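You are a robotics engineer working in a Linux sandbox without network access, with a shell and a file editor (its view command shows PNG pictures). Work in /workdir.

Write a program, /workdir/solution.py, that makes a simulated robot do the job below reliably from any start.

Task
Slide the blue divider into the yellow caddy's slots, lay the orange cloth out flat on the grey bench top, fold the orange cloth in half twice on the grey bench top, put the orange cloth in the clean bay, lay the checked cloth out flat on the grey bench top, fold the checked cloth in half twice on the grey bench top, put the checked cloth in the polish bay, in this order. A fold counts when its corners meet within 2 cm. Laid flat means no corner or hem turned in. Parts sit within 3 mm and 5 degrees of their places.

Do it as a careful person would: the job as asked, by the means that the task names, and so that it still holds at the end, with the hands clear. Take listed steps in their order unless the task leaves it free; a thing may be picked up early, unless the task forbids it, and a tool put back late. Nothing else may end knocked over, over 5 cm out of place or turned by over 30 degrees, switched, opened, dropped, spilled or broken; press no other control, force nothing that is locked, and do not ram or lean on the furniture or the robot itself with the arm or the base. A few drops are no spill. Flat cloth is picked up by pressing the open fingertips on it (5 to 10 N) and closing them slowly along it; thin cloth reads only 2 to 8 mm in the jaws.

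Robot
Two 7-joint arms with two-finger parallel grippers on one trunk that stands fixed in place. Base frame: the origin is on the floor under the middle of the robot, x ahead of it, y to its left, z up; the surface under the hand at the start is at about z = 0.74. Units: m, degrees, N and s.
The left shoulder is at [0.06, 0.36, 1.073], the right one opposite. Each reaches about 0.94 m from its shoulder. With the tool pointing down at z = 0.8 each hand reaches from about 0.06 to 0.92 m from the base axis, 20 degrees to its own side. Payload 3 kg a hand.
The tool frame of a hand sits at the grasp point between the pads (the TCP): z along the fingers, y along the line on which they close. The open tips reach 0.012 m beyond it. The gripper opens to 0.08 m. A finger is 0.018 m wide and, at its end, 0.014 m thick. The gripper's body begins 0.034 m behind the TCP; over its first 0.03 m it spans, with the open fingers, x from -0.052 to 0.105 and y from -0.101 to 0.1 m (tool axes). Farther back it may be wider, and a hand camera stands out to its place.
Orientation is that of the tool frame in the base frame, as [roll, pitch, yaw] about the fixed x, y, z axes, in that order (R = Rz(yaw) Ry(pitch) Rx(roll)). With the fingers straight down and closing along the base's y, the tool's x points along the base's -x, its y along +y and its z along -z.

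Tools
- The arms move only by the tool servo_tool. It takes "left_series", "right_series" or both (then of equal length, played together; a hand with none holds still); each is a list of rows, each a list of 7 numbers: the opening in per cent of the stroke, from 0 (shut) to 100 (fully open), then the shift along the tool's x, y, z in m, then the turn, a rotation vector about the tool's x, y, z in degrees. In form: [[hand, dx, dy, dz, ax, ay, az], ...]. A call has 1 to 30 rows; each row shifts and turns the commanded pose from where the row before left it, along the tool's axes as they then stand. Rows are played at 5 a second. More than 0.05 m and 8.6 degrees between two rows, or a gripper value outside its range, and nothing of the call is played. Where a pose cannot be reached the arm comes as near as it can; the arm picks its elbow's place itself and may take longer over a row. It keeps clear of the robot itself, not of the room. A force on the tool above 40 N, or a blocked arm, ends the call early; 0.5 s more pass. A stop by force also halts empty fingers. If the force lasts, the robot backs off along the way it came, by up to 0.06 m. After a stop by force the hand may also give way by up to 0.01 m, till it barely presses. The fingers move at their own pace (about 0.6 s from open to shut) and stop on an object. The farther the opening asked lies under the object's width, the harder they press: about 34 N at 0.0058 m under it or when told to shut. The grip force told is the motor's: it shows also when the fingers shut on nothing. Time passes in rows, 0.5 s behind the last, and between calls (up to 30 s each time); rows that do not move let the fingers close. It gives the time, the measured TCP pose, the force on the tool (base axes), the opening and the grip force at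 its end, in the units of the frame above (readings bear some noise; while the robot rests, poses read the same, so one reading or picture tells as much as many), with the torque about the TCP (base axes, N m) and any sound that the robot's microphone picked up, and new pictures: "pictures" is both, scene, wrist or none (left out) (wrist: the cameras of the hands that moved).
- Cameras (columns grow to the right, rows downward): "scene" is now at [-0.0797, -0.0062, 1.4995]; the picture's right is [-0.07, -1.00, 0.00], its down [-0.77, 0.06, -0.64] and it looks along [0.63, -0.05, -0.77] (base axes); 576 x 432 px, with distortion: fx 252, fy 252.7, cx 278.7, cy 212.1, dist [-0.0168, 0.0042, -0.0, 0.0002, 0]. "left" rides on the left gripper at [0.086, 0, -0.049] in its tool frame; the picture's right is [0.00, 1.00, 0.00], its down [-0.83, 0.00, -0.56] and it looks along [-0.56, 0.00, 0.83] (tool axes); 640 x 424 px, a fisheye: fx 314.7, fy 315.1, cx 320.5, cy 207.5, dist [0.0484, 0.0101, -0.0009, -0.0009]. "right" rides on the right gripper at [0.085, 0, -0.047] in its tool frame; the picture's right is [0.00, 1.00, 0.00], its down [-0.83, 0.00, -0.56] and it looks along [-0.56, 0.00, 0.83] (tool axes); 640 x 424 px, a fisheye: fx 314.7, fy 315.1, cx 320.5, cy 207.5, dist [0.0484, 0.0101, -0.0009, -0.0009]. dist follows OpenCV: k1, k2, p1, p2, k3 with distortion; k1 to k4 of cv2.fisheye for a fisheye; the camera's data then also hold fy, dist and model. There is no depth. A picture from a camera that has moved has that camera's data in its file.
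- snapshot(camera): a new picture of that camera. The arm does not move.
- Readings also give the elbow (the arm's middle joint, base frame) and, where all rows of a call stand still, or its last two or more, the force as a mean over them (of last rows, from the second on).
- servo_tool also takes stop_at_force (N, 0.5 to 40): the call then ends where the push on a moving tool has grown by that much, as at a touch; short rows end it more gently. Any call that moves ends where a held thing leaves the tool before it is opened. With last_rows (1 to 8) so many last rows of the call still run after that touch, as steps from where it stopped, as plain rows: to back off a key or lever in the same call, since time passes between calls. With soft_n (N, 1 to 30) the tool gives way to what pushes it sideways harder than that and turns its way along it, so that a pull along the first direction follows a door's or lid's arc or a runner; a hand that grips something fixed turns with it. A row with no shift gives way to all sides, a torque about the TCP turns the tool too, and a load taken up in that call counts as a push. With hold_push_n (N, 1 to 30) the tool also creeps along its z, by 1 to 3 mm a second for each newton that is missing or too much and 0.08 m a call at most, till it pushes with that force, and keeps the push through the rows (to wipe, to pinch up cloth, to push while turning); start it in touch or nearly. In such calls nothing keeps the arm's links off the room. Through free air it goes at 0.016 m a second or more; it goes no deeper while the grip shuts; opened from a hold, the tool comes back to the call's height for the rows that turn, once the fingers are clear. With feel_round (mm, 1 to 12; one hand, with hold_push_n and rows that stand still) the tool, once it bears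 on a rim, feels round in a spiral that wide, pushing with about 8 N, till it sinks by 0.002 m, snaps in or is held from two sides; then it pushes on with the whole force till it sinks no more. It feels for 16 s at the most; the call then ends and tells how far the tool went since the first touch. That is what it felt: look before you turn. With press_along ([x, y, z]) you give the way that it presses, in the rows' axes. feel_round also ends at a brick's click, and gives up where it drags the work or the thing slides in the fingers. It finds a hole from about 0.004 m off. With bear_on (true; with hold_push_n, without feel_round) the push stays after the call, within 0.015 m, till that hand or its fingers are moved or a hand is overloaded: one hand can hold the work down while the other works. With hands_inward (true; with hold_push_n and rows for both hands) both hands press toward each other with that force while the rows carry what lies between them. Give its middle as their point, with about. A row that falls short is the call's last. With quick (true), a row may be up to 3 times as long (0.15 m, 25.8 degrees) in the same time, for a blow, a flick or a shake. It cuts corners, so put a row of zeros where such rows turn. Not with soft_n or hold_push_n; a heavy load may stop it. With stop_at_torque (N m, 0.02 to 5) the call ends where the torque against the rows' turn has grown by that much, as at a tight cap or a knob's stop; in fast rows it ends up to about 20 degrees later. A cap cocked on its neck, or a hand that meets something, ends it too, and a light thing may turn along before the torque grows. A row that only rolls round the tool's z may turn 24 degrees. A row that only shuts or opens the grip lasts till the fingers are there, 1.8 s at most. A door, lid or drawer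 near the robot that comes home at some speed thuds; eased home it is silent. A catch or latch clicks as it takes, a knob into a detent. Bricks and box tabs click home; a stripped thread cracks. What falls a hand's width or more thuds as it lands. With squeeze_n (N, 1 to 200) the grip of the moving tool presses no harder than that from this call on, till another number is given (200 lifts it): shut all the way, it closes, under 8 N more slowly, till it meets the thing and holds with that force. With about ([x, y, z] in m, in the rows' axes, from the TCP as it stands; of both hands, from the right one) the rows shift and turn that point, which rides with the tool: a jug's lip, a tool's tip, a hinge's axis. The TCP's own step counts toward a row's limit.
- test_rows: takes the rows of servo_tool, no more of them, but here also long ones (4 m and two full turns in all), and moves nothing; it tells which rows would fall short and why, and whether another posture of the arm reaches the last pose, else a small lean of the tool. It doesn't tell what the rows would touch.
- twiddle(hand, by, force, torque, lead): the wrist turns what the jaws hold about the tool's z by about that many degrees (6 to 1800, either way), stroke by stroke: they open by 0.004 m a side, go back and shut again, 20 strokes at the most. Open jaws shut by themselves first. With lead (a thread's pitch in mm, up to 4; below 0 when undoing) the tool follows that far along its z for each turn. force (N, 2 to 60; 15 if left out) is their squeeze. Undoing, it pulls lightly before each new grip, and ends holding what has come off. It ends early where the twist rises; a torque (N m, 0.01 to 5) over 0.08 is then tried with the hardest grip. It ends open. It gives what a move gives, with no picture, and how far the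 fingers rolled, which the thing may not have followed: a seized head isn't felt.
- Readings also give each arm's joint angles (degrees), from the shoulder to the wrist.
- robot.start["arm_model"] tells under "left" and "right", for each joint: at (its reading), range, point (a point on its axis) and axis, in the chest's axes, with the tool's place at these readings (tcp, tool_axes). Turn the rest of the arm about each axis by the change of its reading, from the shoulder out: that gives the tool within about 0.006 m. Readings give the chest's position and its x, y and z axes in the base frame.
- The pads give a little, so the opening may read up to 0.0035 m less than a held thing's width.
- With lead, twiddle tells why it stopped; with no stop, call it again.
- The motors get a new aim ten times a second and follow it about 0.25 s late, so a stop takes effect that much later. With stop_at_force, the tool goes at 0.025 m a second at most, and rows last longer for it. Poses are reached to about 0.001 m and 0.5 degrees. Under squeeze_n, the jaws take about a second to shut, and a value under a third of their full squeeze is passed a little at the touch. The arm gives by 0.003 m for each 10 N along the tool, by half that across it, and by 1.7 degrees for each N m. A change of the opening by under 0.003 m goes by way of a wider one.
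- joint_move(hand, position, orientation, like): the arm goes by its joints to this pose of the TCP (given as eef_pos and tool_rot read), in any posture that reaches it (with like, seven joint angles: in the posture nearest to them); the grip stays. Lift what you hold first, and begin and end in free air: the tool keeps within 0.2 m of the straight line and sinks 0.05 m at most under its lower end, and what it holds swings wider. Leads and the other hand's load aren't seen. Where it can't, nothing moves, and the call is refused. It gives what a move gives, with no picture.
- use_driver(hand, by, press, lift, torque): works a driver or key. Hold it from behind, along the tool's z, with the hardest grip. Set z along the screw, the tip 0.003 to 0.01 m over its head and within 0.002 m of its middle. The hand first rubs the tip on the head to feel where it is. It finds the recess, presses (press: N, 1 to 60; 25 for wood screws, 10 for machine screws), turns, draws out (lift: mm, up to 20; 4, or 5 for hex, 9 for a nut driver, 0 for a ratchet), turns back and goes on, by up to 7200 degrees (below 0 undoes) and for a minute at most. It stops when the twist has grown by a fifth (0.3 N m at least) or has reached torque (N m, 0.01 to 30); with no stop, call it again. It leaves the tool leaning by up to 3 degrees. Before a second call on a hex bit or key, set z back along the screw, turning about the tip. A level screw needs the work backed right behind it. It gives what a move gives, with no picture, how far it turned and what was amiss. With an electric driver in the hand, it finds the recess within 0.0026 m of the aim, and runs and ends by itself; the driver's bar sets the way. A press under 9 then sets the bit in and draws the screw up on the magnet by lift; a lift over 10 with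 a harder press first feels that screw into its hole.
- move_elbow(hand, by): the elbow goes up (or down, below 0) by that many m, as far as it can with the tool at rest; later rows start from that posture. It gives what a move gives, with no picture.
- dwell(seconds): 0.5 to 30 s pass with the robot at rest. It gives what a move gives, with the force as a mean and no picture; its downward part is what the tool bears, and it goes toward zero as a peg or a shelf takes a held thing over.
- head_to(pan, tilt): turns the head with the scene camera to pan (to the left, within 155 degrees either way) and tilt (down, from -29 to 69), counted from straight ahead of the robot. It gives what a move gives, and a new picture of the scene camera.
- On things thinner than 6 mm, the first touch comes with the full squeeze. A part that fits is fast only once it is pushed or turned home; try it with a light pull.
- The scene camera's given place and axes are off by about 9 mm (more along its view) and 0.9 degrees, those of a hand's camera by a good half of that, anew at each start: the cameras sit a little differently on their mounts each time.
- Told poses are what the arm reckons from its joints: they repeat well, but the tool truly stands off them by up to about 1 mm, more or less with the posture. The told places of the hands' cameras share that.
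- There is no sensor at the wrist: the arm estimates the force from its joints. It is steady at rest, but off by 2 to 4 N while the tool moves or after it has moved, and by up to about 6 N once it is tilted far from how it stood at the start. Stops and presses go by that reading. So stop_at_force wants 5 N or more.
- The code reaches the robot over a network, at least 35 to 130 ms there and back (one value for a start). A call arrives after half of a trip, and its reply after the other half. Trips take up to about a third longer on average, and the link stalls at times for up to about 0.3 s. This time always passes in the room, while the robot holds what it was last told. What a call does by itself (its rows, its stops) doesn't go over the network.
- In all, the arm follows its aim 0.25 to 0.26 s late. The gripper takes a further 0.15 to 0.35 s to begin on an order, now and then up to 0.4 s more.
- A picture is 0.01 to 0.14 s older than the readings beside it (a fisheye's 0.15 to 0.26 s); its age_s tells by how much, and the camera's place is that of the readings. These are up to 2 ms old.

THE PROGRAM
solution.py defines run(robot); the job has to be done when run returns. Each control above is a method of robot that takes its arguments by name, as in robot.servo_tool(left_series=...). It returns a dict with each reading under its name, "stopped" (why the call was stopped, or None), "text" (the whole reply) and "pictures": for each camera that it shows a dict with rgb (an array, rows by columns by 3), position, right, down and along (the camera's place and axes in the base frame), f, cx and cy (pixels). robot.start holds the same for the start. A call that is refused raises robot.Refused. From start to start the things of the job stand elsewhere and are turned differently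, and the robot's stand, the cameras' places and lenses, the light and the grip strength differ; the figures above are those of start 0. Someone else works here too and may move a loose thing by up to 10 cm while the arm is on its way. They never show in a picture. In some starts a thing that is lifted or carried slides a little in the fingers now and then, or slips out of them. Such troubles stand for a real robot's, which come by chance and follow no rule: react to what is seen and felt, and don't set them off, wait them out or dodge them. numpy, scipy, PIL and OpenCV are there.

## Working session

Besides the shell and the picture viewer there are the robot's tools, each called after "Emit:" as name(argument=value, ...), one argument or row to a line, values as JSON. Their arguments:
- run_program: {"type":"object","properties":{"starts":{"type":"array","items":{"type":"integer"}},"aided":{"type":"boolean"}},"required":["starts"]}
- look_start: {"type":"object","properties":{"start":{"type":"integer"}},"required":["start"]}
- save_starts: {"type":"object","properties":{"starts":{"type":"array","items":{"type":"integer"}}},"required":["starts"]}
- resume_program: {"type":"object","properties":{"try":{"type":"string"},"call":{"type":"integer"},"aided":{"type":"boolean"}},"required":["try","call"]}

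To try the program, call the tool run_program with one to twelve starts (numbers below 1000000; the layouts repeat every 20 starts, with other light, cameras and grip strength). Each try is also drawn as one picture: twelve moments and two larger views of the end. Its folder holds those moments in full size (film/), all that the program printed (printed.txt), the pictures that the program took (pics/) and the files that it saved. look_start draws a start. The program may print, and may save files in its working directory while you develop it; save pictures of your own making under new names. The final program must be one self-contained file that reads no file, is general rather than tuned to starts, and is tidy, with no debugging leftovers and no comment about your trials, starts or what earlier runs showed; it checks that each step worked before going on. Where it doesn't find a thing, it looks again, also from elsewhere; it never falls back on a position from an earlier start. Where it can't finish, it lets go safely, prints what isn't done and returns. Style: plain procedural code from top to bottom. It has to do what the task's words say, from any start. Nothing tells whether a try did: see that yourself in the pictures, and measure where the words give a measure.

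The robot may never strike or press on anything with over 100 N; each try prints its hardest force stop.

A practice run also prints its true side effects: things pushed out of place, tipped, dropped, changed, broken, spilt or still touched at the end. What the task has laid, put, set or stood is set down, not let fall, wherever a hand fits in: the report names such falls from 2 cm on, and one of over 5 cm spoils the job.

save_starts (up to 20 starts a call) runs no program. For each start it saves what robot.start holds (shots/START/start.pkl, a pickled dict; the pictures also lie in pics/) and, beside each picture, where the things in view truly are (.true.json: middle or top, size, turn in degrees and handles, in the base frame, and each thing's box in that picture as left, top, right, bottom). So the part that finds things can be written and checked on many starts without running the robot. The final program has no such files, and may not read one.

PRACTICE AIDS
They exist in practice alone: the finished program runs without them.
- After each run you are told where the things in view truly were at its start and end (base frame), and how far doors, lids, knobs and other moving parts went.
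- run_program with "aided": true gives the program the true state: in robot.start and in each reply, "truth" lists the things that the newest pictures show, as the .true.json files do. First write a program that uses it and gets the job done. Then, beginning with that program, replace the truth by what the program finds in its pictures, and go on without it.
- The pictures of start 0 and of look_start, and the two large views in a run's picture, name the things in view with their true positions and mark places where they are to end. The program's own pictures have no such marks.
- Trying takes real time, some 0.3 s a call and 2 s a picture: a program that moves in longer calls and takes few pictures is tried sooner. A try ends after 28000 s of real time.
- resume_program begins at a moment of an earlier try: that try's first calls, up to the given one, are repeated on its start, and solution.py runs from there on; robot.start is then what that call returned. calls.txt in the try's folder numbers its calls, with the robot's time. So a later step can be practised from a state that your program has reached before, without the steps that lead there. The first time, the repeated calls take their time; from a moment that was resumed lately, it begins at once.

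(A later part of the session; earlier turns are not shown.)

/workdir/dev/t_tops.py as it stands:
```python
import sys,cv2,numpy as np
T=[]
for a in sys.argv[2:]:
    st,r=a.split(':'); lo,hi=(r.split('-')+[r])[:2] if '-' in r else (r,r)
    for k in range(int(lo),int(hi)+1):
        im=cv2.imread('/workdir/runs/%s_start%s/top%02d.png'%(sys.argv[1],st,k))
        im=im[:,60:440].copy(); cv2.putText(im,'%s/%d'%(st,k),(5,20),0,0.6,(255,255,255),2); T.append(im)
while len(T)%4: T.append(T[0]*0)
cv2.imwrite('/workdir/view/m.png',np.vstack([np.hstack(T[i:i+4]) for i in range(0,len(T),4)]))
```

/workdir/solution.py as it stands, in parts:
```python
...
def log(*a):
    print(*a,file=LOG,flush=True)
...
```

View /workdir/view/m.png

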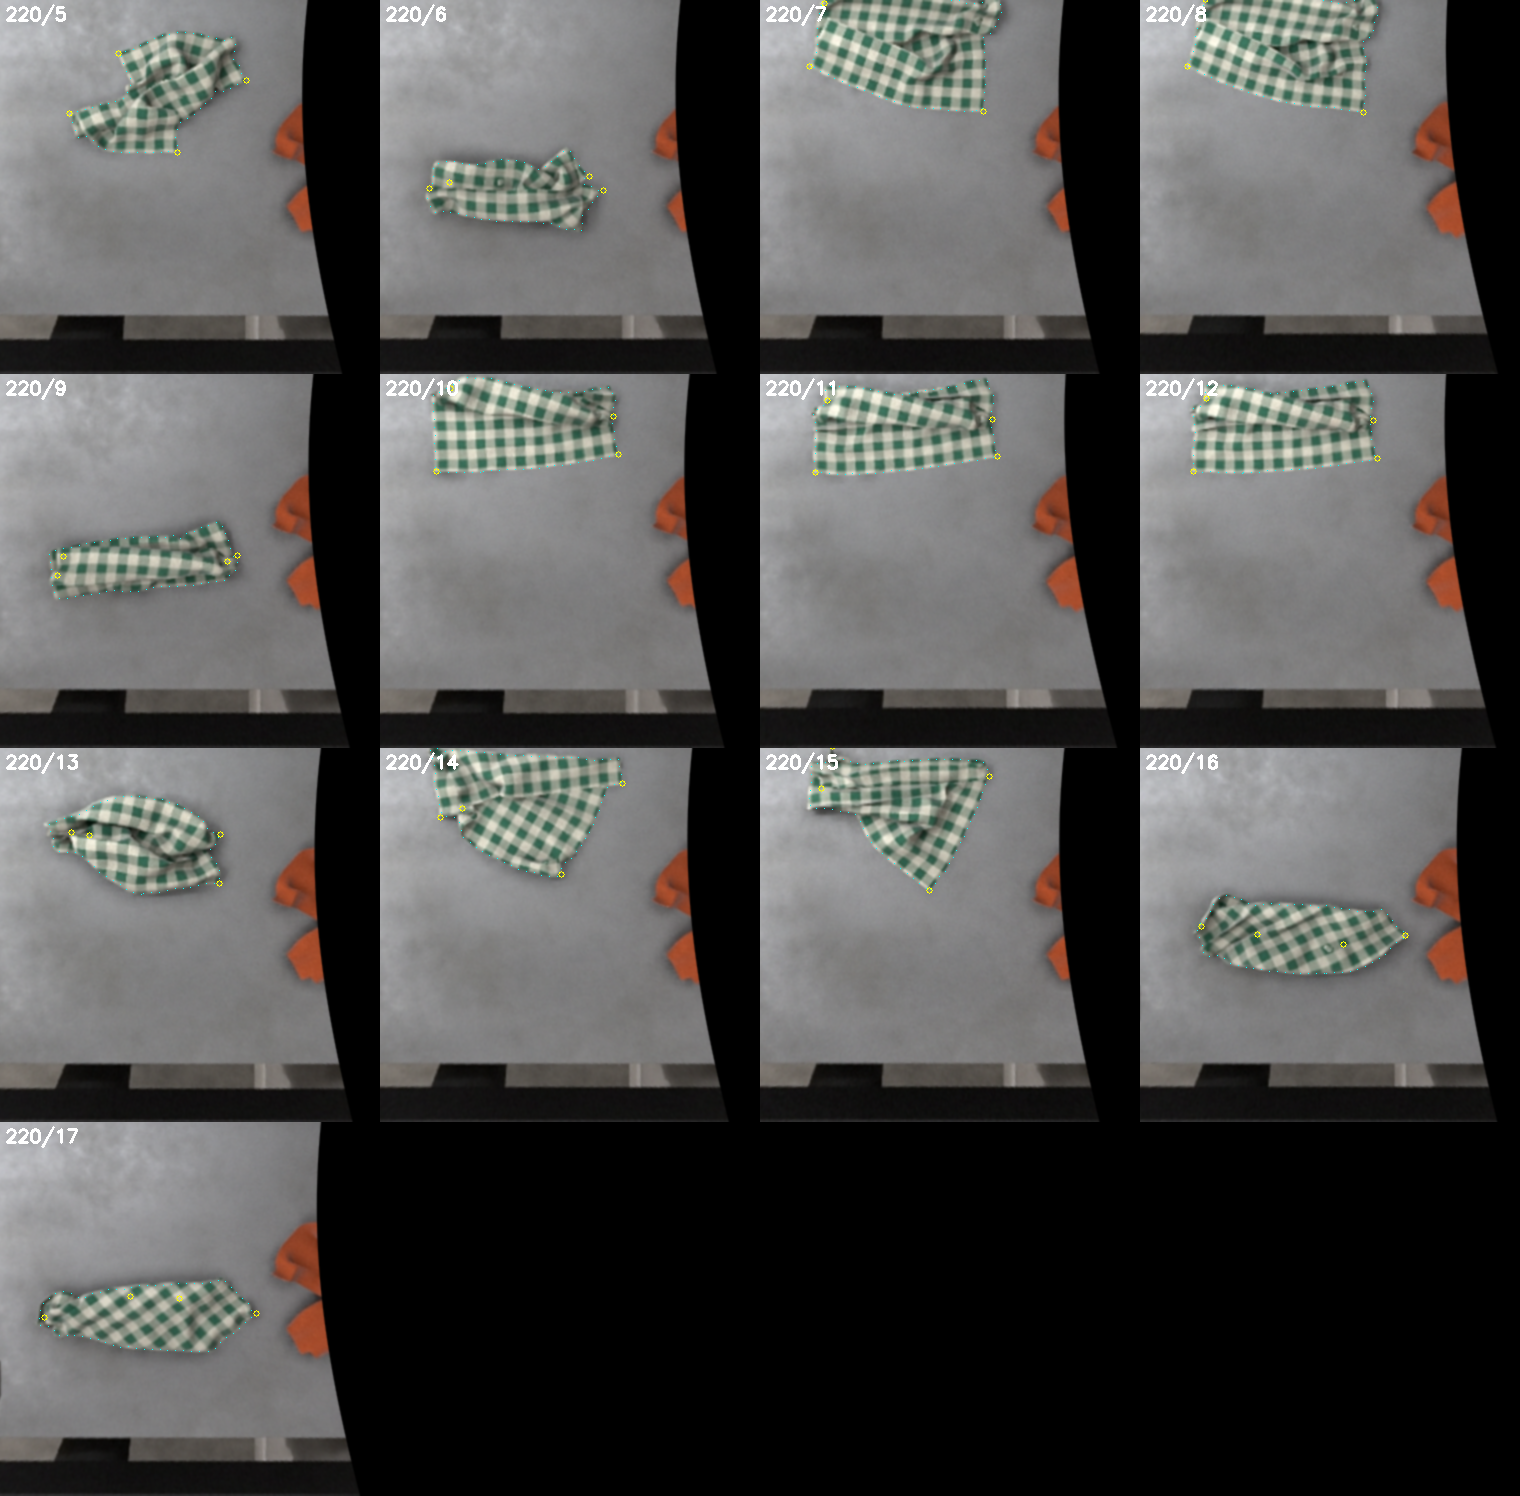

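```bash
cd /workdir && cat src/20_vision.py; ls runs/070_start220/pics | head; head -8 runs/070_start220/log.txt | cut -c1-250
```

```text
# ---------------------------------------------------------------- seeing

def photo(camera):
    return W["robot"].snapshot(camera=camera)["pictures"][camera] | {"name": camera}


def view_from(hand, goal):
    """A picture by this hand from this pose, with both hands open and the other one out of the way."""
    W["opening"].update(left=STROKE, right=STROKE)
    goals = {other: resting(other) for other in HANDS} | {hand: goal}
    if not travel(goals, rest=2):
        for other in HANDS:
            travel({other: resting(other)})
        travel(goals, rest=2)
    return photo(hand)


def placed(picture, mount=None):
    """The camera's place and axes, corrected for how it sits on its mount (mm, degrees)."""
    mount = W["mount"][picture["name"]] if mount is None else mount
    axes = np.stack([picture["right"], picture["down"], picture["along"]], 1)
    return picture["position"] + axes @ mount[:3] / 1000, axes @ Rotation.from_rotvec(mount[3:], degrees=True).as_matrix()


def bend(picture, angle):
    """How far from the picture's middle, in focal lengths, a ray at this angle to the axis shows."""
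    k = picture["dist"]
    if picture["model"] == "fisheye":
        return angle * np.polyval([k[3], k[2], k[1], k[0], 1], angle ** 2)
    slope = np.tan(np.minimum(angle, 1.1))
    return slope * np.polyval([k[4], k[1], k[0], 1], slope ** 2)


def project(picture, points):
    eye, axes = placed(picture)
    d = (points - eye) @ axes
    across = np.linalg.norm(d[..., :2], axis=-1) + 1e-9
    flat = d[..., :2] * (bend(picture, np.arctan2(across, d[..., 2])) / across)[..., None]
    return flat * [picture["f"], picture["fy"]] + [picture["cx"], picture["cy"]]


def sights(picture, pixels):
    """Unit rays through these pixels, in the camera's axes."""
    flat = (pixels - [picture["cx"], picture["cy"]]) / [picture["f"], picture["fy"]]
    radius = np.linalg.norm(flat, axis=-1) + 1e-9
    angles = np.linspace(0, 1.5, 1500)
    angle = np.interp(radius, bend(picture, angles), angles)
    return np.column_stack([flat * (np.sin(angle) / radius)[:, None], np.cos(angle)])


def on_level(picture, rays, z):
    eye, axes = placed(picture)
    d = rays @ axes.T
    return eye[:2] + d[:, :2] * ((z - eye[2]) / np.minimum(d[:, 2], -1e-3))[:, None]


def balanced(rgb):
    """The colours as floats, scaled so that the prevailing grey is 1 in each of them."""
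    some = rgb[::4, ::4].reshape(-1, 3).astype(np.float32)
    total = some.sum(1, keepdims=True)
    grey = some[(np.abs(some / total.clip(1) - 1 / 3).max(1) < 0.12) & (total[:, 0] > 90)]
    return cv2.GaussianBlur(rgb / (np.median(grey, axis=0) if len(grey) else np.float32(100)), (0, 0), 0.7)


def blobs(mask, least):
    """The connected parts of a mask with at least so many pixels, the largest first."""
    count, labels, stats, _ = cv2.connectedComponentsWithStats(mask.astype(np.uint8))
    areas = stats[:, cv2.CC_STAT_AREA]
    return [labels == i for i in sorted(range(1, count), key=lambda i: -areas[i]) if areas[i] >= least]


def rim_of(mask):
    rims, _ = cv2.findContours(mask.astype(np.uint8), cv2.RETR_EXTERNAL, cv2.CHAIN_APPROX_NONE)
    return max(rims, key=len)[:, 0]


def filled(mask):
    return cv2.fillPoly(np.zeros(mask.shape, np.uint8), [rim_of(mask)], 1) > 0


def grown(mask, by):
    return cv2.dilate(mask.astype(np.uint8), cv2.getStructuringElement(cv2.MORPH_ELLIPSE, (2 * by + 1,) * 2)) > 0


def sample(image, pixels):
    pixels = pixels.astype(np.float32)
    return cv2.remap(np.ascontiguousarray(image, np.float32), pixels[..., 0], pixels[..., 1], cv2.INTER_LINEAR)


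def edge_sights(picture, mask, tone, count):
    """Rays along the mask's rim, through the places where the tone changes most steeply."""
    rim = rim_of(mask).astype(float)
    along = np.roll(rim, -3, 0) - np.roll(rim, 3, 0)
    out = along[:, ::-1] * [-1, 1] / np.linalg.norm(along, axis=1, keepdims=True).clip(1e-6)
    inside = np.flatnonzero(((rim > 4) & (rim < np.array(mask.shape[::-1]) - 5)).all(1))
    pick = inside[::max(1, len(inside) // count)]
    if len(pick) < 10:
        return np.zeros((0, 3))
    offsets = np.arange(-3, 3.01, 0.25)
    across = sample(tone, rim[pick, None] + offsets[:, None] * out[pick, None])
    fall = (np.diff(across, axis=1) * (across[:, -1:] - across[:, :1])).sum(2)
    fall = (fall - 0.4 * fall.max(1, keepdims=True)).clip(0) + 1e-9
    return sights(picture, rim[pick] + (fall @ (offsets[1:] - 0.125) / fall.sum(1))[:, None] * out[pick])


def middle_of(picture, mask, z):
    return on_level(picture, sights(picture, np.column_stack([columns, rows])[::5]), z).mean(0)


def top_view(picture, x_range, y_range, z, cell):
    """The picture laid on a level plane: rows run along x, columns along y. Also where it shows that plane."""
    x, y = np.meshgrid(np.arange(*x_range, cell), np.arange(*y_range, cell), indexing="ij")
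    pixels = project(picture, np.stack([x, y, np.full_like(x, z)], -1))
    clear = np.zeros(picture["rgb"].shape[:2], np.float32)
    clear[3:-3, 3:-3] = 1
    if picture["model"] == "fisheye":
        # The hand's own open fingers and palm.
        for side in (-1, 1):
            finger = np.array([[70, 70], [185, 70], [280, 160], [330, 160], [330, 260], [70, 260]]) * [side, 1]
            cv2.fillPoly(clear, [(finger + [picture["cx"], picture["cy"]]).astype(np.int32)], 0)
        clear[int(picture["cy"]) + 150:] = 0
    return sample(picture["rgb"], pixels), sample(clear, pixels) > 0.99


# ---------------------------------------------------------------- the caddy and the divider in pictures

def caddy_marks(picture):
    """The caddy's outline and its labels, as (picture, part, rays)."""
    tone = balanced(picture["rgb"])
    value = (tone[..., 0] + tone[..., 1]) / 2 - tone[..., 2]
    yellow = (value > 0.45 * (tone.mean(2) + 0.05)) & (tone[..., 1] > 0.6 * tone[..., 0])
    parts = blobs(yellow, 600)
    if not parts:
        return []
    marks = []
    for part in parts[:2]:
        if part.sum() > 0.3 * parts[0].sum():
            whole = filled(part)
            marks.append((picture, "caddy", edge_sights(picture, whole, tone - tone.mean(2, keepdims=True), 160)))
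            labels = blobs(whole & ~yellow & (tone[..., 2] > 0.8) & (tone[..., 0] > 0.8), 200)
            for label in labels[:2]:
                if label.sum() > 0.2 * labels[0].sum():
                    marks.append((picture, "label", edge_sights(picture, filled(label), tone, 80)))
    return [mark for mark in marks if len(mark[2])]


def divider_marks(picture, near, within):
    """The outline of the blue thing that shows within so many metres of a point."""
    tone = balanced(picture["rgb"])
    blueness = (tone[..., 2] - tone[..., :2].max(2)) / (tone.mean(2) + 0.1)
    for part in blobs(blueness > 0.17, 150):
        middle = middle_of(picture, part, near[2])
        placed_well = within == np.inf or (np.linalg.norm(middle - near[:2]) < within and middle[0] > W["front"])
        if placed_well and np.percentile(blueness[part], 90) > 0.35:
            rays = edge_sights(picture, filled(part), tone - tone.mean(2, keepdims=True), 400)
            return [(picture, "divider", rays)] if len(rays) else []
    return []


def box(middle, axes, size):
    signs = np.array([[a, b, c] for a in (-1, 1) for b in (-1, 1) for c in (-1, 1)])
    return middle + (signs * size / 2) @ axes.T


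def caddy_shell():
    """Points that span the caddy's outside, about the middle of its foot: its corners and its foot are rounded."""
    return np.array([[*((CADDY[:2] / 2 - 0.009 + (0.009 - inset) * toward(angle)) * [a, b]), z]
                     for z, inset in ((0, 0.004), (0.023, 0), (CADDY[2], 0)) for angle in (0, 45, 90) for a in (-1, 1) for b in (-1, 1)])


def misfit(eye, rays, corners):
    """The angle by which each ray passes outside the convex body with these corners."""
    d = corners - eye
    d /= np.linalg.norm(d, axis=1, keepdims=True)
    ahead = unit(d.mean(0))
    side = np.cross(ahead, [0.6, 0.8, 0.0])
    flat = np.column_stack([d @ side, d @ np.cross(ahead, side)]) / (d @ ahead).clip(0.02)[:, None]
    ring = d[cv2.convexHull(flat.astype(np.float32), returnPoints=False)[:, 0]]
    normals = np.cross(ring, np.roll(ring, -1, 0))
    normals /= (np.linalg.norm(normals, axis=1) + 1e-12)[:, None] * np.where(normals @ ahead > 0, -1, 1)[:, None]
    return (rays @ normals.T).max(1)


def fit(marks, mounts=(0,) * 12, caddy=(0,) * 3, divider=(0,) * 6):
    """Fits the hand cameras' mounts, the caddy and the divider to the marks and gives the median misfit in pixels.

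    The other arguments tell how far each number is likely to be off (mm, degrees); 0 holds it fixed.
    """
    slack = np.array([*mounts, *caddy, *divider], float)
    free, shell = slack > 0, caddy_shell()

    def state(values):
        x = np.zeros(len(slack))
        x[free] = values
        middle, axes = W["divider"]
        return {"mount": W["mount"] | {"left": W["mount"]["left"] + x[:6], "right": W["mount"]["right"] + x[6:12]},
                "caddy": W["caddy"] + x[12:15] / [1000, 1000, 1],
                "divider": (middle + axes @ x[15:18] / 1000, axes @ Rotation.from_rotvec(x[18:], degrees=True).as_matrix())}

    def errors(values):
        s = state(values)
        middle, axes = np.array([*s["caddy"][:2], FLOOR]), spin(s["caddy"][2])
        bodies = {"caddy": [middle + [0, 0, BENCH - FLOOR] + shell @ axes.T],
                  "label": [box(middle + end * BAY * axes[:, 0], axes, LABEL) for end in (-1, 1)],
                  "divider": [box(*s["divider"], DIVIDER)]}
        out = []
        for picture, part, rays in marks:
            eye, turn = placed(picture, s["mount"][picture["name"]])
            out.append(picture["f"] * np.min([misfit(eye, rays @ turn.T, body) for body in bodies[part]], axis=0))
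        return np.concatenate(out)

    def softened(values, scale):
        e = errors(values)
        return np.concatenate([np.sign(e) * scale * np.sqrt(np.log1p((e / scale) ** 2)), 2 * values / slack[free]])

    values = np.zeros(free.sum())
    for scale in (10.0, 2.5, 0.7):
        values = least_squares(softened, values, args=(scale,), max_nfev=15, xtol=1e-4, ftol=1e-4).x
    error = np.median(np.abs(errors(values)))
    W.update(state(values))
    return error


def guess_caddy(marks):
    """Takes the caddy's place roughly from its outline in one picture."""
    points = np.vstack([on_level(picture, rays, BENCH + 0.04) for picture, part, rays in marks if part == "caddy"])
    middle, (a, b), angle = cv2.minAreaRect(points.astype(np.float32))
    W["caddy"] = np.array([*middle, wrap(angle if a > b else angle + 90, 0, 180)])


def find_caddy(picture):
    """Brings the caddy's place up to date, in case it has been moved. False if the picture does not show it well."""
    marks, before = caddy_marks(picture), W["caddy"]
    for afresh in (False, True) if any(part == "caddy" for _, part, _ in marks) else ():
        if afresh:
            guess_caddy(marks)
        if fit(marks, caddy=(50, 50, 20)) < 1.2:
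            if np.abs(W["caddy"] - before)[:2].max() > 0.004: log("CADDY MOVED", np.round(before, 4), np.round(W["caddy"], 4))  #DEV
            return True
    log("NO CADDY")  #DEV
    W["caddy"] = before
    return False


def in_caddy(along, across=0.0):
    """A point given in the caddy's own axes."""
    return W["caddy"][:2] + spin(W["caddy"][2])[:2, :2] @ [along, across]


def by_caddy(points):
    """Points of the base frame in the caddy's own axes."""
    return (points - W["caddy"][:2]) @ spin(W["caddy"][2])[:2, :2]


def word_shape(ink):
    """The inked part of an image at a standard size, fit for correlating."""
    x, y, w, h = cv2.boundingRect((ink > 0.5 * ink.max()).astype(np.uint8))
    shape = cv2.GaussianBlur(cv2.resize(ink[y:y + max(h, 1), x:x + max(w, 1)], (100, 20), interpolation=cv2.INTER_AREA), (0, 0), 1.5)
    return unit(shape - shape.mean() + 1e-9)


def read_labels(pictures):
    """Which end of the caddy each bay is at, from the words on their labels."""
    words = {bay: word_shape(cv2.putText(np.zeros((100, 400), np.uint8), bay.upper(), (20, 75), cv2.FONT_HERSHEY_SIMPLEX, 2.5, 255, 8).astype(np.float32))
             for bay in ("clean", "polish")}
    vote = 0.0
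    for picture in pictures:
        for end in (-1, 1):
            a, b = np.meshgrid(np.linspace(0.017, -0.017, 68), np.linspace(0.056, -0.056, 224), indexing="ij")
            spots = W["caddy"][:2] + np.stack([a + end * BAY, b], -1) @ spin(W["caddy"][2])[:2, :2].T
            grey = sample(picture["rgb"].mean(2), project(picture, np.dstack([spots, np.full_like(a, FLOOR)])))
            seen = word_shape((np.percentile(grey, 75) - grey).clip(0))
            like = {bay: max((word * seen).sum(), (word * seen[::-1, ::-1]).sum()) for bay, word in words.items()}
            vote += end * (like["clean"] - like["polish"])
    log("labels", round(vote, 2))  #DEV
    W["bay"] = {"clean": np.copysign(BAY, vote), "polish": -np.copysign(BAY, vote)}


def find_bench_edges(picture):
    """The bench's front edge and its right edge, behind which a wall stands."""
    x, y = W["caddy"][:2]
    cell = 0.002
    view, clear = top_view(picture, (x - 0.36, x + 0.25), (y - 1.0, y - 0.13), BENCH, cell)
    shade = np.log(cv2.GaussianBlur(view, (0, 0), 1.0) + 5)
    step = np.where(clear[6:] & clear[:-6], (shade[6:] - shade[:-6]).mean(2), 0)
    front = np.argmax(np.percentile(step[:170, -200:], 30, axis=1)) + 3
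    step = np.where(clear[:, 6:] & clear[:, :-6], np.linalg.norm(shade[:, 6:] - shade[:, :-6], axis=2), 0)
    side = np.argmax(np.percentile(step[front + 5:front + 200, :-130], 30, axis=0)) + 3
    W["front"], W["wall"] = x - 0.36 + front * cell, y - 1.0 + side * cell


def survey():
    """Finds the caddy and the bench's edges, and learns from them how the hand cameras sit."""
    marks = caddy_marks(W["robot"].start["pictures"]["scene"] | {"name": "scene"})
    for pan, tilt in ((15, 50), (45, 45), (-30, 45)):
        if not marks:
            W["now"] = W["robot"].head_to(pan=pan, tilt=tilt)
            marks = caddy_marks(photo("scene"))
    if not marks:
        return False
    guess_caddy(marks)
    fit(marks, caddy=(50, 50, 20))
    x, y = W["caddy"][:2]
    tour = [(lens_at(x, y + 0.08, 1.22, 0), lens_at(x - 0.05, y - 0.40, 1.27, 0)),
            (lens_at(x - 0.13, y + 0.10, 1.08, -60, -10), lens_at(x - 0.05, y - 0.36, 1.12, 60, -5)),
            (lens_at(x + 0.08, y + 0.02, 1.03, -90), lens_at(x + 0.05, y - 0.42, 1.00, 100, 10)),
            (lens_at(x - 0.01, y + 0.01, 1.13, -170), None)]
    pictures = []
    for left, right in tour:
        travel({"left": left, "right": resting("right") if right is None else right}, rest=2)
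        pictures += [photo(hand) for hand in (HANDS if right is not None else ["left"])]
    marks = [mark for picture in pictures for mark in caddy_marks(picture)]
    if not marks:
        return False
    error = fit(marks, mounts=(6, 6, 6, 0.6, 0.6, 0.6) * 2, caddy=(50, 50, 20))
    find_bench_edges(pictures[1])
    read_labels(pictures[::2])
    log("survey", round(error, 2), np.round(W["caddy"], 4), "true", truth("yellow wiper caddy")["centre"], "front %.3f wall %.3f" % (W["front"], W["wall"]), W["bay"], np.round(W["mount"]["left"], 1), np.round(W["mount"]["right"], 1))  #DEV
    return error < 1.5


000_left.json
000_left.png
000_right.json
000_right.png
000_scene.json
000_scene.png
002_left.json
002_left.png
003_right.json
003_right.png
labels 5.81
survey 0.15 [0.4745 0.25   0.0657] true [0.475, 0.25, 0.767] front 0.190 wall -0.542 {'clean': np.float32(0.095), 'polish': np.float32(-0.095)} [  1.3  -0.3 -10.2   0.2   0.7   0.1] [-1.8  3.5 -2.1  0.6  0.3 -0.1]
   straighten right [24.6, -0.5, 18.8, 109.0, -16.7, 88.5, -43.2]
look01 #18 t=26(52) elb 0.19 [19, -16, 10, 127, -18, 82, -57]
    seen ora [[388, -289, 741], [350, -206, 741], [438, -183, 741], [485, -351, 741]] open 0.3 top 0.792 sides [91, 91, 174, 115]
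shove [ 0.428 -0.266] [ 0.5   -0.424]
touch #20 t=32(67) | R [0.4276, -0.2654, 0.7553] F[-1.1, 1.6, 7.6] w60.0 elb 0.22 [13, 20, 0, 156, -6, 4, 19]
slid #21 t=37(90) | R [0.5004, -0.4224, 0.7545] F[-1.9, 5.5, 8.8] w59.8 elb 0.14 [-12, 25, 3, 145, -8, 10, -2]
```

```bash
cd /workdir && grep -H "^survey" runs/0[4-7]*_start*/log.txt | python3 -c "
import sys,re
n=0
for l in sys.stdin:
    m=re.search(r'true \[([\d.]+), ([\d.]+).*front ([\d.]+) wall (\S+)',l)
    if not m: continue
    n+=1
    x,y,f,w=map(float,m.groups())
    if abs(f-(x-0.23))>0.006 or abs(w-(y-0.79))>0.008: print(l.split(':')[0],round(f-(x-0.23),3),round(w-(y-0.79),3))
print(n)
"; cat > dev/t_edge.py <<'EOF'
import sys,re,glob,json,pickle,os,numpy as np,cv2
os.chdir('/tmp'); G={}; exec(open('/workdir/solution.py').read(),G)
W=G['W']
def load(d):
    l=[l for l in open(d+'/log.txt') if l.startswith('survey')]
    if not l: return None
    l=l[0]
    br=re.findall(r'\[(.*?)\]',l)
    W['caddy']=np.array([float(x) for x in br[0].split()])
    W['mount']={'left':np.array([float(x) for x in br[-2].split()]),'right':np.array([float(x) for x in br[-1].split()])}
    f=sorted(glob.glob(d+'/pics/*_right.json'))[1]
    j=json.load(open(f)); p={k:(np.array(v) if isinstance(v,list) else v) for k,v in j.items()}
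    p['rgb']=cv2.imread(f[:-4]+'png')[:,:,::-1].copy(); p['name']='right'
    return p
if __name__=='__main__':
    T=[]
    for d in sys.argv[1:]:
        p=load('/workdir/runs/'+d); x,y=W['caddy'][:2]
        v,c=G['top_view'](p,(x-0.36,x+0.25),(y-1.0,y-0.13),0.74,0.002)
        T.append((v*c[...,None]*1.3).clip(0,255).astype(np.uint8)[::-1,::-1,::-1])
    cv2.imwrite('/workdir/view/m.png',np.hstack(T))
EOF
cat runs/070_start220/pics/003_right.json | head -c 700; python3 dev/t_edge.py 070_start220 070_start214 070_start221
```

```text
runs/070_start220/log.txt -0.055 -0.002
72
{"position": [0.4453, -0.1431, 1.2697], "right": [0.0018, 1.0, -0.0042], "down": [0.9839, -0.0011, 0.1784], "along": [0.1784, -0.0045, -0.9839], "f": 314.7, "cx": 320.5, "cy": 207.5, "fy": 315.1, "dist": [0.0484, 0.0101, -0.0009, -0.0009], "model": "fisheye", "age_s": 0.193}
```

View /workdir/view/m.png

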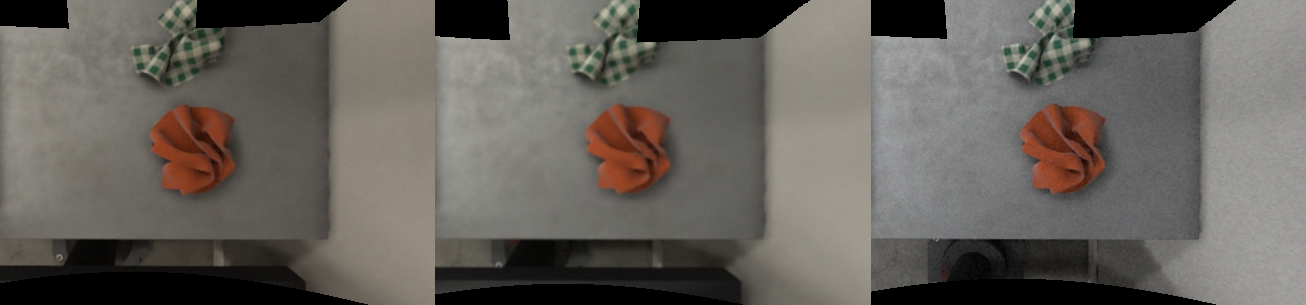

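```bash
cd /workdir && cat > dev/t_edge2.py <<'EOF'
import sys; sys.path.insert(0,'/workdir/dev')
from t_edge import *
R=[]
for d in sorted(glob.glob('/workdir/runs/0[3-7]*_start*')):
    try: p=load(d)
    except Exception as e: continue
    if p is None: continue
    x,y=W['caddy'][:2]; cell=0.002
    view, clear = G['top_view'](p, (x - 0.36, x + 0.25), (y - 1.0, y - 0.13), 0.74, cell)
    shade = np.log(cv2.GaussianBlur(view, (0, 0), 1.0) + 5)
    step = np.where(clear[6:] & clear[:-6], (shade[6:] - shade[:-6]).mean(2), 0)
    prof=np.percentile(step[:170, -200:], 30, axis=1)
    k=62
    s2 = np.where(clear[:, 6:] & clear[:, :-6], np.linalg.norm(shade[:, 6:] - shade[:, :-6], axis=2), 0)
    pr2=np.percentile(s2[65 + 5:65 + 200, :-130], 30, axis=0); k2=102
    G['find_bench_edges'](p)
    R.append((prof[k-3:k+4].max(),prof[:k-8].max(),prof[k+8:].max(),pr2[k2-4:k2+5].max(),pr2[:k2-9].max(),pr2[k2+9:].max(),W['front']-x+0.23,W['wall']-y+0.79))
R=np.array(R); print(len(R)); np.set_printoptions(precision=3,suppress=True)
print(np.percentile(R,[0,5,50,95,100],axis=0))
EOF
python3 dev/t_edge2.py
```

```text
84
[[ 0.432  0.    -0.001  0.58   0.045  0.085 -0.054 -0.006]
 [ 0.474  0.     0.003  0.6    0.085  0.088 -0.002 -0.004]
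 [ 0.78   0.049  0.005  0.635  0.12   0.098  0.    -0.002]
 [ 1.073  0.504  0.009  0.674  0.155  0.111  0.002  0.   ]
 [ 1.239  0.894  0.012  0.71   0.188  0.117  0.004  0.002]]
```

```bash
cd /workdir && python3 - <<'EOF'
p='src/20_vision.py'; s=open(p).read()
s=s.replace('''    front = np.argmax(np.percentile(step[:170, -200:], 30, axis=1)) + 3
''','''    rise = np.percentile(step[:170, -200:], 30, axis=1)
    # The robot's dark trunk makes an edge too; the bench's is the farthest.
    rise[:max(0, np.flatnonzero(rise >= 0.25 * rise.max())[-1] - 10)] = 0
    front = np.argmax(rise) + 3
''')
open(p,'w').write(s)
EOF
./build.sh dev && python3 dev/t_edge2.py; python3 dev/t_tops.py 070 215:5-20; grep -h "flat?\|FOLDED\|^hems" runs/070_start215/log.txt | cut -c1-150
```

```text
1548 ../solution.py
84
[[ 0.432  0.    -0.001  0.58   0.045  0.085 -0.006 -0.006]
 [ 0.474  0.     0.003  0.6    0.085  0.088 -0.002 -0.004]
 [ 0.78   0.049  0.005  0.635  0.12   0.098  0.    -0.002]
 [ 1.073  0.504  0.009  0.674  0.155  0.111  0.002  0.   ]
 [ 1.239  0.894  0.012  0.71   0.188  0.117  0.004  0.002]]
hems [ 99.  34. 111.  51.] [105.  34.  91.  53.]
hems [30. 35. 36. 31.] [37. 36. 16. 32.]
   flat? blunt 15.7 stray 5.3 [277. 273. 238. 272.] true [ 4. 23. 19.  1.]
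hems [18.  7. 38.  4.] [10. 12. 44. 12.]
   flat? blunt 9.0 stray 3.8 [271. 273. 272. 270.] true [ 5.  5. 14.  1.]
hems [10.  2. 16.  9.] [ 2. 12. 22. 13.]
   flat? blunt 10.3 stray 3.3 [270. 274. 274. 270.] true [ 2. 15.  1.  5.]
hems [16.  6.  9.  7.] [ 6. 16. 12. 10.]
   flat? blunt 6.6 stray 3.7 [272. 271. 271. 269.] true [ 7.  6. 13.  2.]
FOLDED True blunt 6 stray 6 quad [135. 270. 132. 280.] PAIRS [  4.  19. 264. 267. 277. 281.]
FOLDED True blunt 5 stray 3 quad [133. 273. 139. 271.] PAIRS [  2.  19. 256. 257. 268. 270.]
FOLDED False blunt 6 stray 3 quad [137. 139. 138. 147.] PAIRS [ 5.  5.  8. 23. 24. 25.]
```

View /workdir/view/m.png

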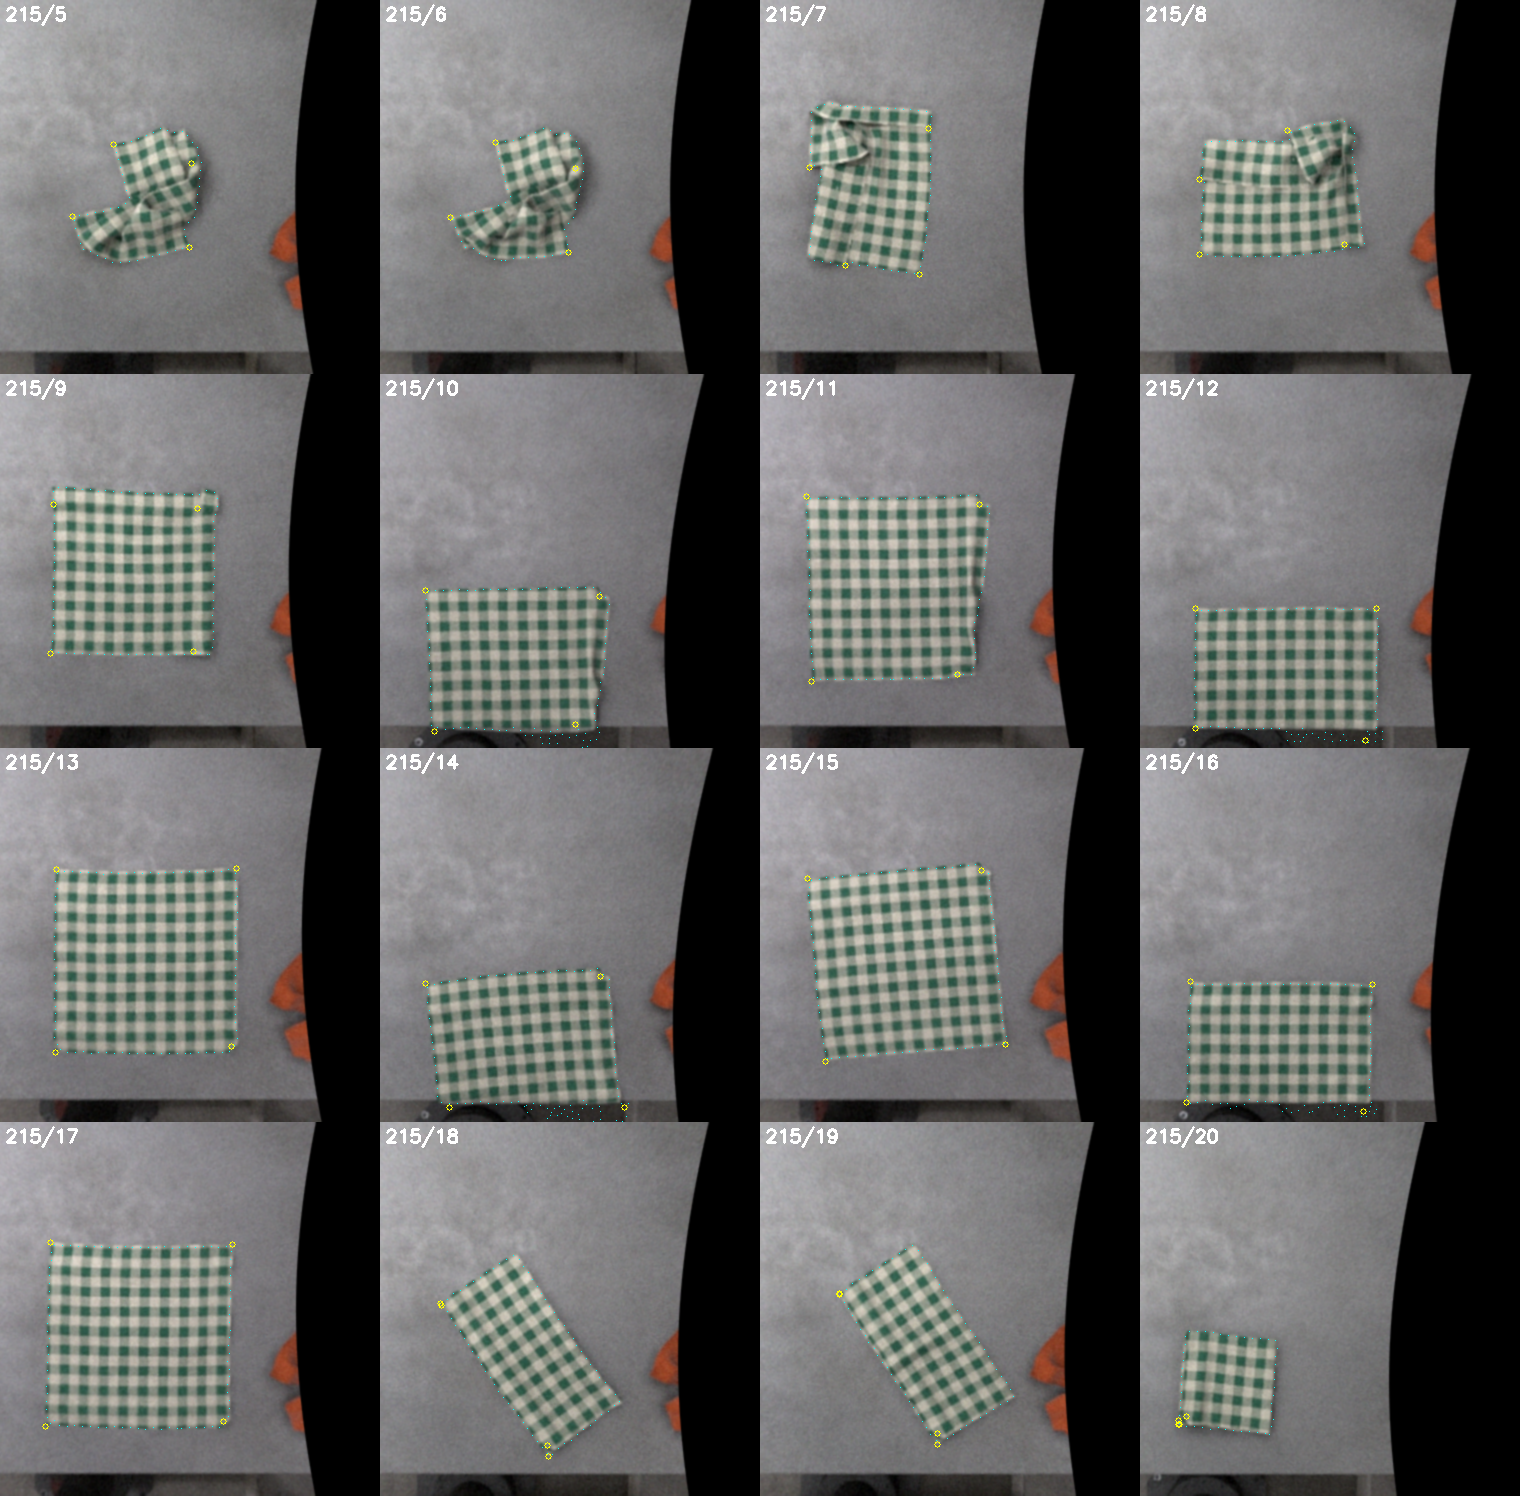

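```bash
cd /workdir; ls dev/x*.py | tr '\n' ' '; grep -l -i "wipe\|ear" dev/x*.py; cat dev/t_ear3.py | head -40
```

```text
dev/x10.py dev/x11.py dev/x12.py dev/x13.py dev/x14.py dev/x15.py dev/x16.py dev/x17.py dev/x18.py dev/x19.py dev/x20.py dev/x21.py dev/x22.py dev/x23.py dev/x24.py dev/x25.py dev/x26.py dev/x27.py dev/x28.py dev/x29.py dev/x30.py dev/x31.py dev/x32.py dev/x33.py dev/x34.py dev/x35.py dev/x36.py dev/x37.py dev/x7.py dev/x8.py dev/x9.py dev/x10.py
dev/x11.py
dev/x12.py
dev/x15.py
dev/x16.py
dev/x20.py
dev/x27.py
dev/x29.py
dev/x30.py
dev/x31.py
dev/x32.py
dev/x37.py
dev/x7.py
dev/x8.py
dev/x9.py
import sys,re,glob,json,pickle,os,numpy as np
os.chdir('/tmp'); G={}; exec(open('/workdir/solution.py').read(),G)
def C(l): return np.array(json.loads(re.search(r'(\[\[.*?\]\])',l).group(1)),float)
rows=[]
for run in sys.argv[1].split(','):
 for f in sorted(glob.glob('/workdir/runs/%s_start*/log.txt'%run)):
    L=open(f).read().split('\n'); st=re.search(r'start(\d+)',f).group(1)
    hist={n:{k:[] for k in range(4)} for n in ('ora','che')}; dmg={n:{k:[] for k in range(4)} for n in ('ora','che')}; done=set(); kind='C'
    for i,l in enumerate(L):
        if l.startswith('look'): look=l[4:6]
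        if l.strip().startswith('seen'): c=C(l); nm=l.split()[1]
        if l.startswith('pair'): kind='P'
        if l.startswith('draw'): kind='D'
        if l.startswith('try hem'): kind='H'
        if l.startswith('FOLD_'): kind='F'
        if l.startswith('touch'): tl=l
        if l.startswith('pinch') and kind in 'PDH' and nm not in done:
            P=[np.array(json.loads(p))[:2] for p in re.findall(r'[LR] (\[.*?\]) F',tl)]; w=re.findall(r' w([\d.]+)',l)
            o=pickle.load(open(f[:-7]+'top%s.pkl'%look,'rb'))['outline']
            for p,ww in zip(P,w):
                d=np.linalg.norm(c[:,:2]-1000*p,axis=1); k=d.argmin()
                if d[k]<31 and not dmg[nm][k]:
                    if len(P)==2:
                        u=(P[1]-P[0])/np.linalg.norm(P[1]-P[0]); n=np.array([-u[1],u[0]])
                        dep=sorted(int(1000*G['depth_in'](o,[p+s*n*0.02+u*b for b in (-0.009,0,0.009)]).max()) for s in (-1,1))
                        v=(c[k,:2]/1000-p); ang=int(abs(G['wrap'](G['bearing'](v)-G['bearing'](u),0,180)))
                    else: dep=None; ang=None
                    hist[nm][k].append('%s@%.0f w%s dep%s a%s'%(kind,d[k],ww,dep,ang))
        if 'flat?' in l and nm not in done:
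            d=pickle.load(open(f[:-7]+'top%s.pkl'%look,'rb'))
            q,_,_=G['measure'](d['outline'],np.full(2,0.274))
            off=np.linalg.norm(c[:,None,:2]-1000*q[None],axis=2).min(1)
            for k in range(4): dmg[nm][k].append(int(np.hypot(off[k],c[k,2]-741)))
        if l.startswith('FOLDED') and nm not in done:
            done.add(nm); D=np.linalg.norm(c[:,None]-c[None],axis=2)+1e3*np.eye(4)
            for k in range(4): dmg[nm][k].append('F%d'%D[k].min())
    for n in hist:
        for k in (1,3):
            if dmg[n][k] and len(hist[n][k])<=2:
                m=max(int(str(x).lstrip('F')) for x in dmg[n][k][:4]+dmg[n][k][-1:])
```

```bash
cd /workdir && for s in 223 222; do echo == $s; grep -h "flat?\|FOLDED\|^hems\|^look\|^pinch\|^pair" runs/070_start$s/log.txt | sed 's/elb.*//' | cut -c1-170; done; python3 dev/t_tops.py 070 223:5-13 222:12-18
```

```text
== 223
look01 #18 t=26(55) 
look02 #24 t=42(104) 
look03 #30 t=58(157) 
look04 #32 t=60(160) 
look05 #38 t=77(215) 
pair [ 0.55  -0.024] [ 0.677 -0.179] off true [ 4. 52.]
pinch #41 t=86(248) | L [0.5278, -0.0462, 0.7558] F[1.0, 2.8, 9.5] w2.7 | R [0.6633, -0.1728, 0.7554] F[-0.5, 0.1, 8.5] w3.1 
look06 #50 t=107(347) 
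pair [ 0.544 -0.036] [ 0.615 -0.292] off true [3. 5.]
pinch #53 t=120(383) | L [0.575, -0.0444, 0.7542] F[-0.9, 0.7, 6.7] w2.4 | R [0.6341, -0.2622, 0.7545] F[-3.4, -0.9, 7.7] w2.7 
look07 #62 t=138(451) 
hems [12. 46.  5. 35.] [ 19.  47. -12.  35.]
pinch #65 t=150(486) | L [0.4977, -0.0176, 0.7542] F[0.7, 0.7, 9.6] w2.4 | R [0.5097, -0.2498, 0.7538] F[-0.2, -0.8, 4.4] w2.0 
look08 #75 t=169(557) 
look09 #83 t=188(593) 
   flat? blunt 5.1 stray 5.9 [254. 267. 276. 271.] true [ 5. 11.  2.  3.]
hems [20. 10.  4.  5.] [12. 14. 14. 12.]
pinch #86 t=199(618) | L [0.6575, -0.0146, 0.7542] F[-0.1, -0.1, 7.3] w2.0 | R [0.6522, -0.2318, 0.7537] F[-2.2, -1.7, 7.5] w2.7 
look10 #96 t=218(688) 
look11 #104 t=237(729) 
   flat? blunt 3.4 stray 2.8 [270. 272. 272. 272.] true [5. 4. 2. 5.]
pinch #107 t=249(757) | L [0.5542, -0.002, 0.7542] F[-0.8, 3.2, 6.0] w2.4 | R [0.562, -0.236, 0.7537] F[0.1, 0.5, 6.1] w2.4 
look12 #115 t=263(820) 
FOLDED True blunt 6 stray 5 quad [136. 276. 135. 274.] PAIRS [  4.  11. 274. 274. 278. 278.]
pinch #119 t=274(848) | R [0.5603, -0.1832, 0.7558] F[0.8, 1.0, 11.7] w3.7 
pinch #123 t=279(876) | L [0.5187, -0.1244, 0.7616] F[1.5, 1.9, 0.4] w4.1 
look13 #132 t=293(941) 
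FOLDED True blunt 6 stray 3 quad [134. 139. 144. 144.] PAIRS [ 4. 15. 17. 18. 19. 22.]
pinch #137 t=305(969) | R [0.5264, -0.0906, 0.7551] F[1.9, -3.9, 11.2] w3.7 
pinch #141 t=323(1027) | L [0.5048, 0.0042, 0.8094] F[1.7, 2.2, 0.4] w3.4 
== 222
look01 #18 t=26(59) 
look02 #24 t=42(107) 
look03 #30 t=59(162) 
look04 #32 t=60(165) 
look05 #38 t=78(220) 
pair [ 0.547 -0.023] [ 0.502 -0.189] off true [4. 4.]
pinch #41 t=93(275) | L [0.5394, -0.041, 0.7569] F[-1.2, 1.7, 8.7] w3.6 | R [0.515, -0.1739, 0.7546] F[0.1, -1.4, 7.3] w6.2 
look06 #50 t=113(358) 
hems [92. 30. 99. 43.] [99. 30. 80. 45.]
look07 #56 t=128(393) 
pair [ 0.663 -0.006] [ 0.703 -0.206] off true [13. 24.]
pinch #59 t=143(440) | L [0.6359, -0.0197, 0.7557] F[1.2, -2.3, 8.7] w6.4 | R [0.6733, -0.2152, 0.7557] F[-2.6, -0.5, 8.3] w10.4 
look08 #68 t=163(529) 
pair [ 0.5   -0.017] [ 0.527 -0.224] off true [ 5. 46.]
pinch #71 t=173(556) | L [0.5334, -0.0265, 0.755] F[-1.4, 0.3, 8.9] w2.5 | R [0.5559, -0.2111, 0.7547] F[0.0, 0.0, 7.5] w4.8 
look09 #80 t=191(623) 
hems [79. 46. 55. 35.] [85. 48. 36. 35.]
look10 #88 t=209(666) 
hems [42. 69. 48. 50.] [35. 84. 46. 44.]
pinch #91 t=220(697) | L [0.6347, -0.019, 0.7548] F[2.1, 2.6, 8.3] w2.5 | R [0.6786, -0.2081, 0.7545] F[-1.1, -2.1, 4.9] w10.6 
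look11 #100 t=239(774) 
hems [22. 47.  4. 29.] [ 28.  49. -12.  29.]
pinch #104 t=251(805) | L [0.4929, -0.0126, 0.7546] F[-1.3, 0.3, 6.0] w2.5 | R [0.5119, -0.2449, 0.7538] F[-0.5, -1.0, 4.8] w2.5 
look12 #114 t=271(863) 
look13 #122 t=288(897) 
   flat? blunt 11.9 stray 7.1 [265. 269. 275. 273.] true [17. 14.  3.  2.]
hems [30.  7.  3.  2.] [22. 12. 14. 12.]
look14 #128 t=303(930) 
   flat? blunt 9.1 stray 5.6 [269. 263. 266. 278.] true [ 0. 17. 13.  4.]
hems [ 9. 29.  8.  6.] [ 2. 31. 12. 11.]
pinch #131 t=313(954) | L [0.668, -0.0041, 0.7547] F[-0.1, 0.8, 6.5] w2.5 | R [0.6834, -0.2319, 0.7541] F[-0.3, -0.5, 4.4] w2.5 
look15 #141 t=333(1018) 
look16 #147 t=348(1047) 
   flat? blunt 5.2 stray 3.6 [269. 269. 273. 274.] true [4. 3. 3. 3.]
pinch #150 t=362(1079) | L [0.5625, -0.0151, 0.7545] F[-0.2, 1.5, 8.8] w4.2 | R [0.55, -0.2492, 0.7535] F[-2.1, -2.2, 8.8] w3.6 
look17 #155 t=375(1114) 
look18 #157 t=377(1117) 
   flat? blunt 11.4 stray 4.8 [270. 262. 275. 273.] true [ 3.  3. 18.  1.]
hems [ 7. 29.  8.  6.] [ 0. 33. 14. 12.]
pinch #160 t=392(1151) | L [0.6637, -0.0281, 0.7545] F[0.6, 1.7, 9.0] w6.7 | R [0.6374, -0.2564, 0.7537] F[-0.8, -2.2, 6.4] w4.5 
look19 #170 t=411(1211) 
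look20 #176 t=426(1241) 
   flat? blunt 10.3 stray 4.2 [271. 271. 275. 274.] true [ 5. 19.  9.  1.]
hems [ 8. 23.  5.  1.] [ 4. 30. 16.  7.]
pinch #179 t=441(1280) | L [0.6583, -0.0018, 0.7546] F[-0.2, 0.1, 8.7] w2.5 | R [0.6534, -0.2301, 0.7541] F[-0.2, -1.0, 6.0] w3.9 
look21 #189 t=461(1340) 
```

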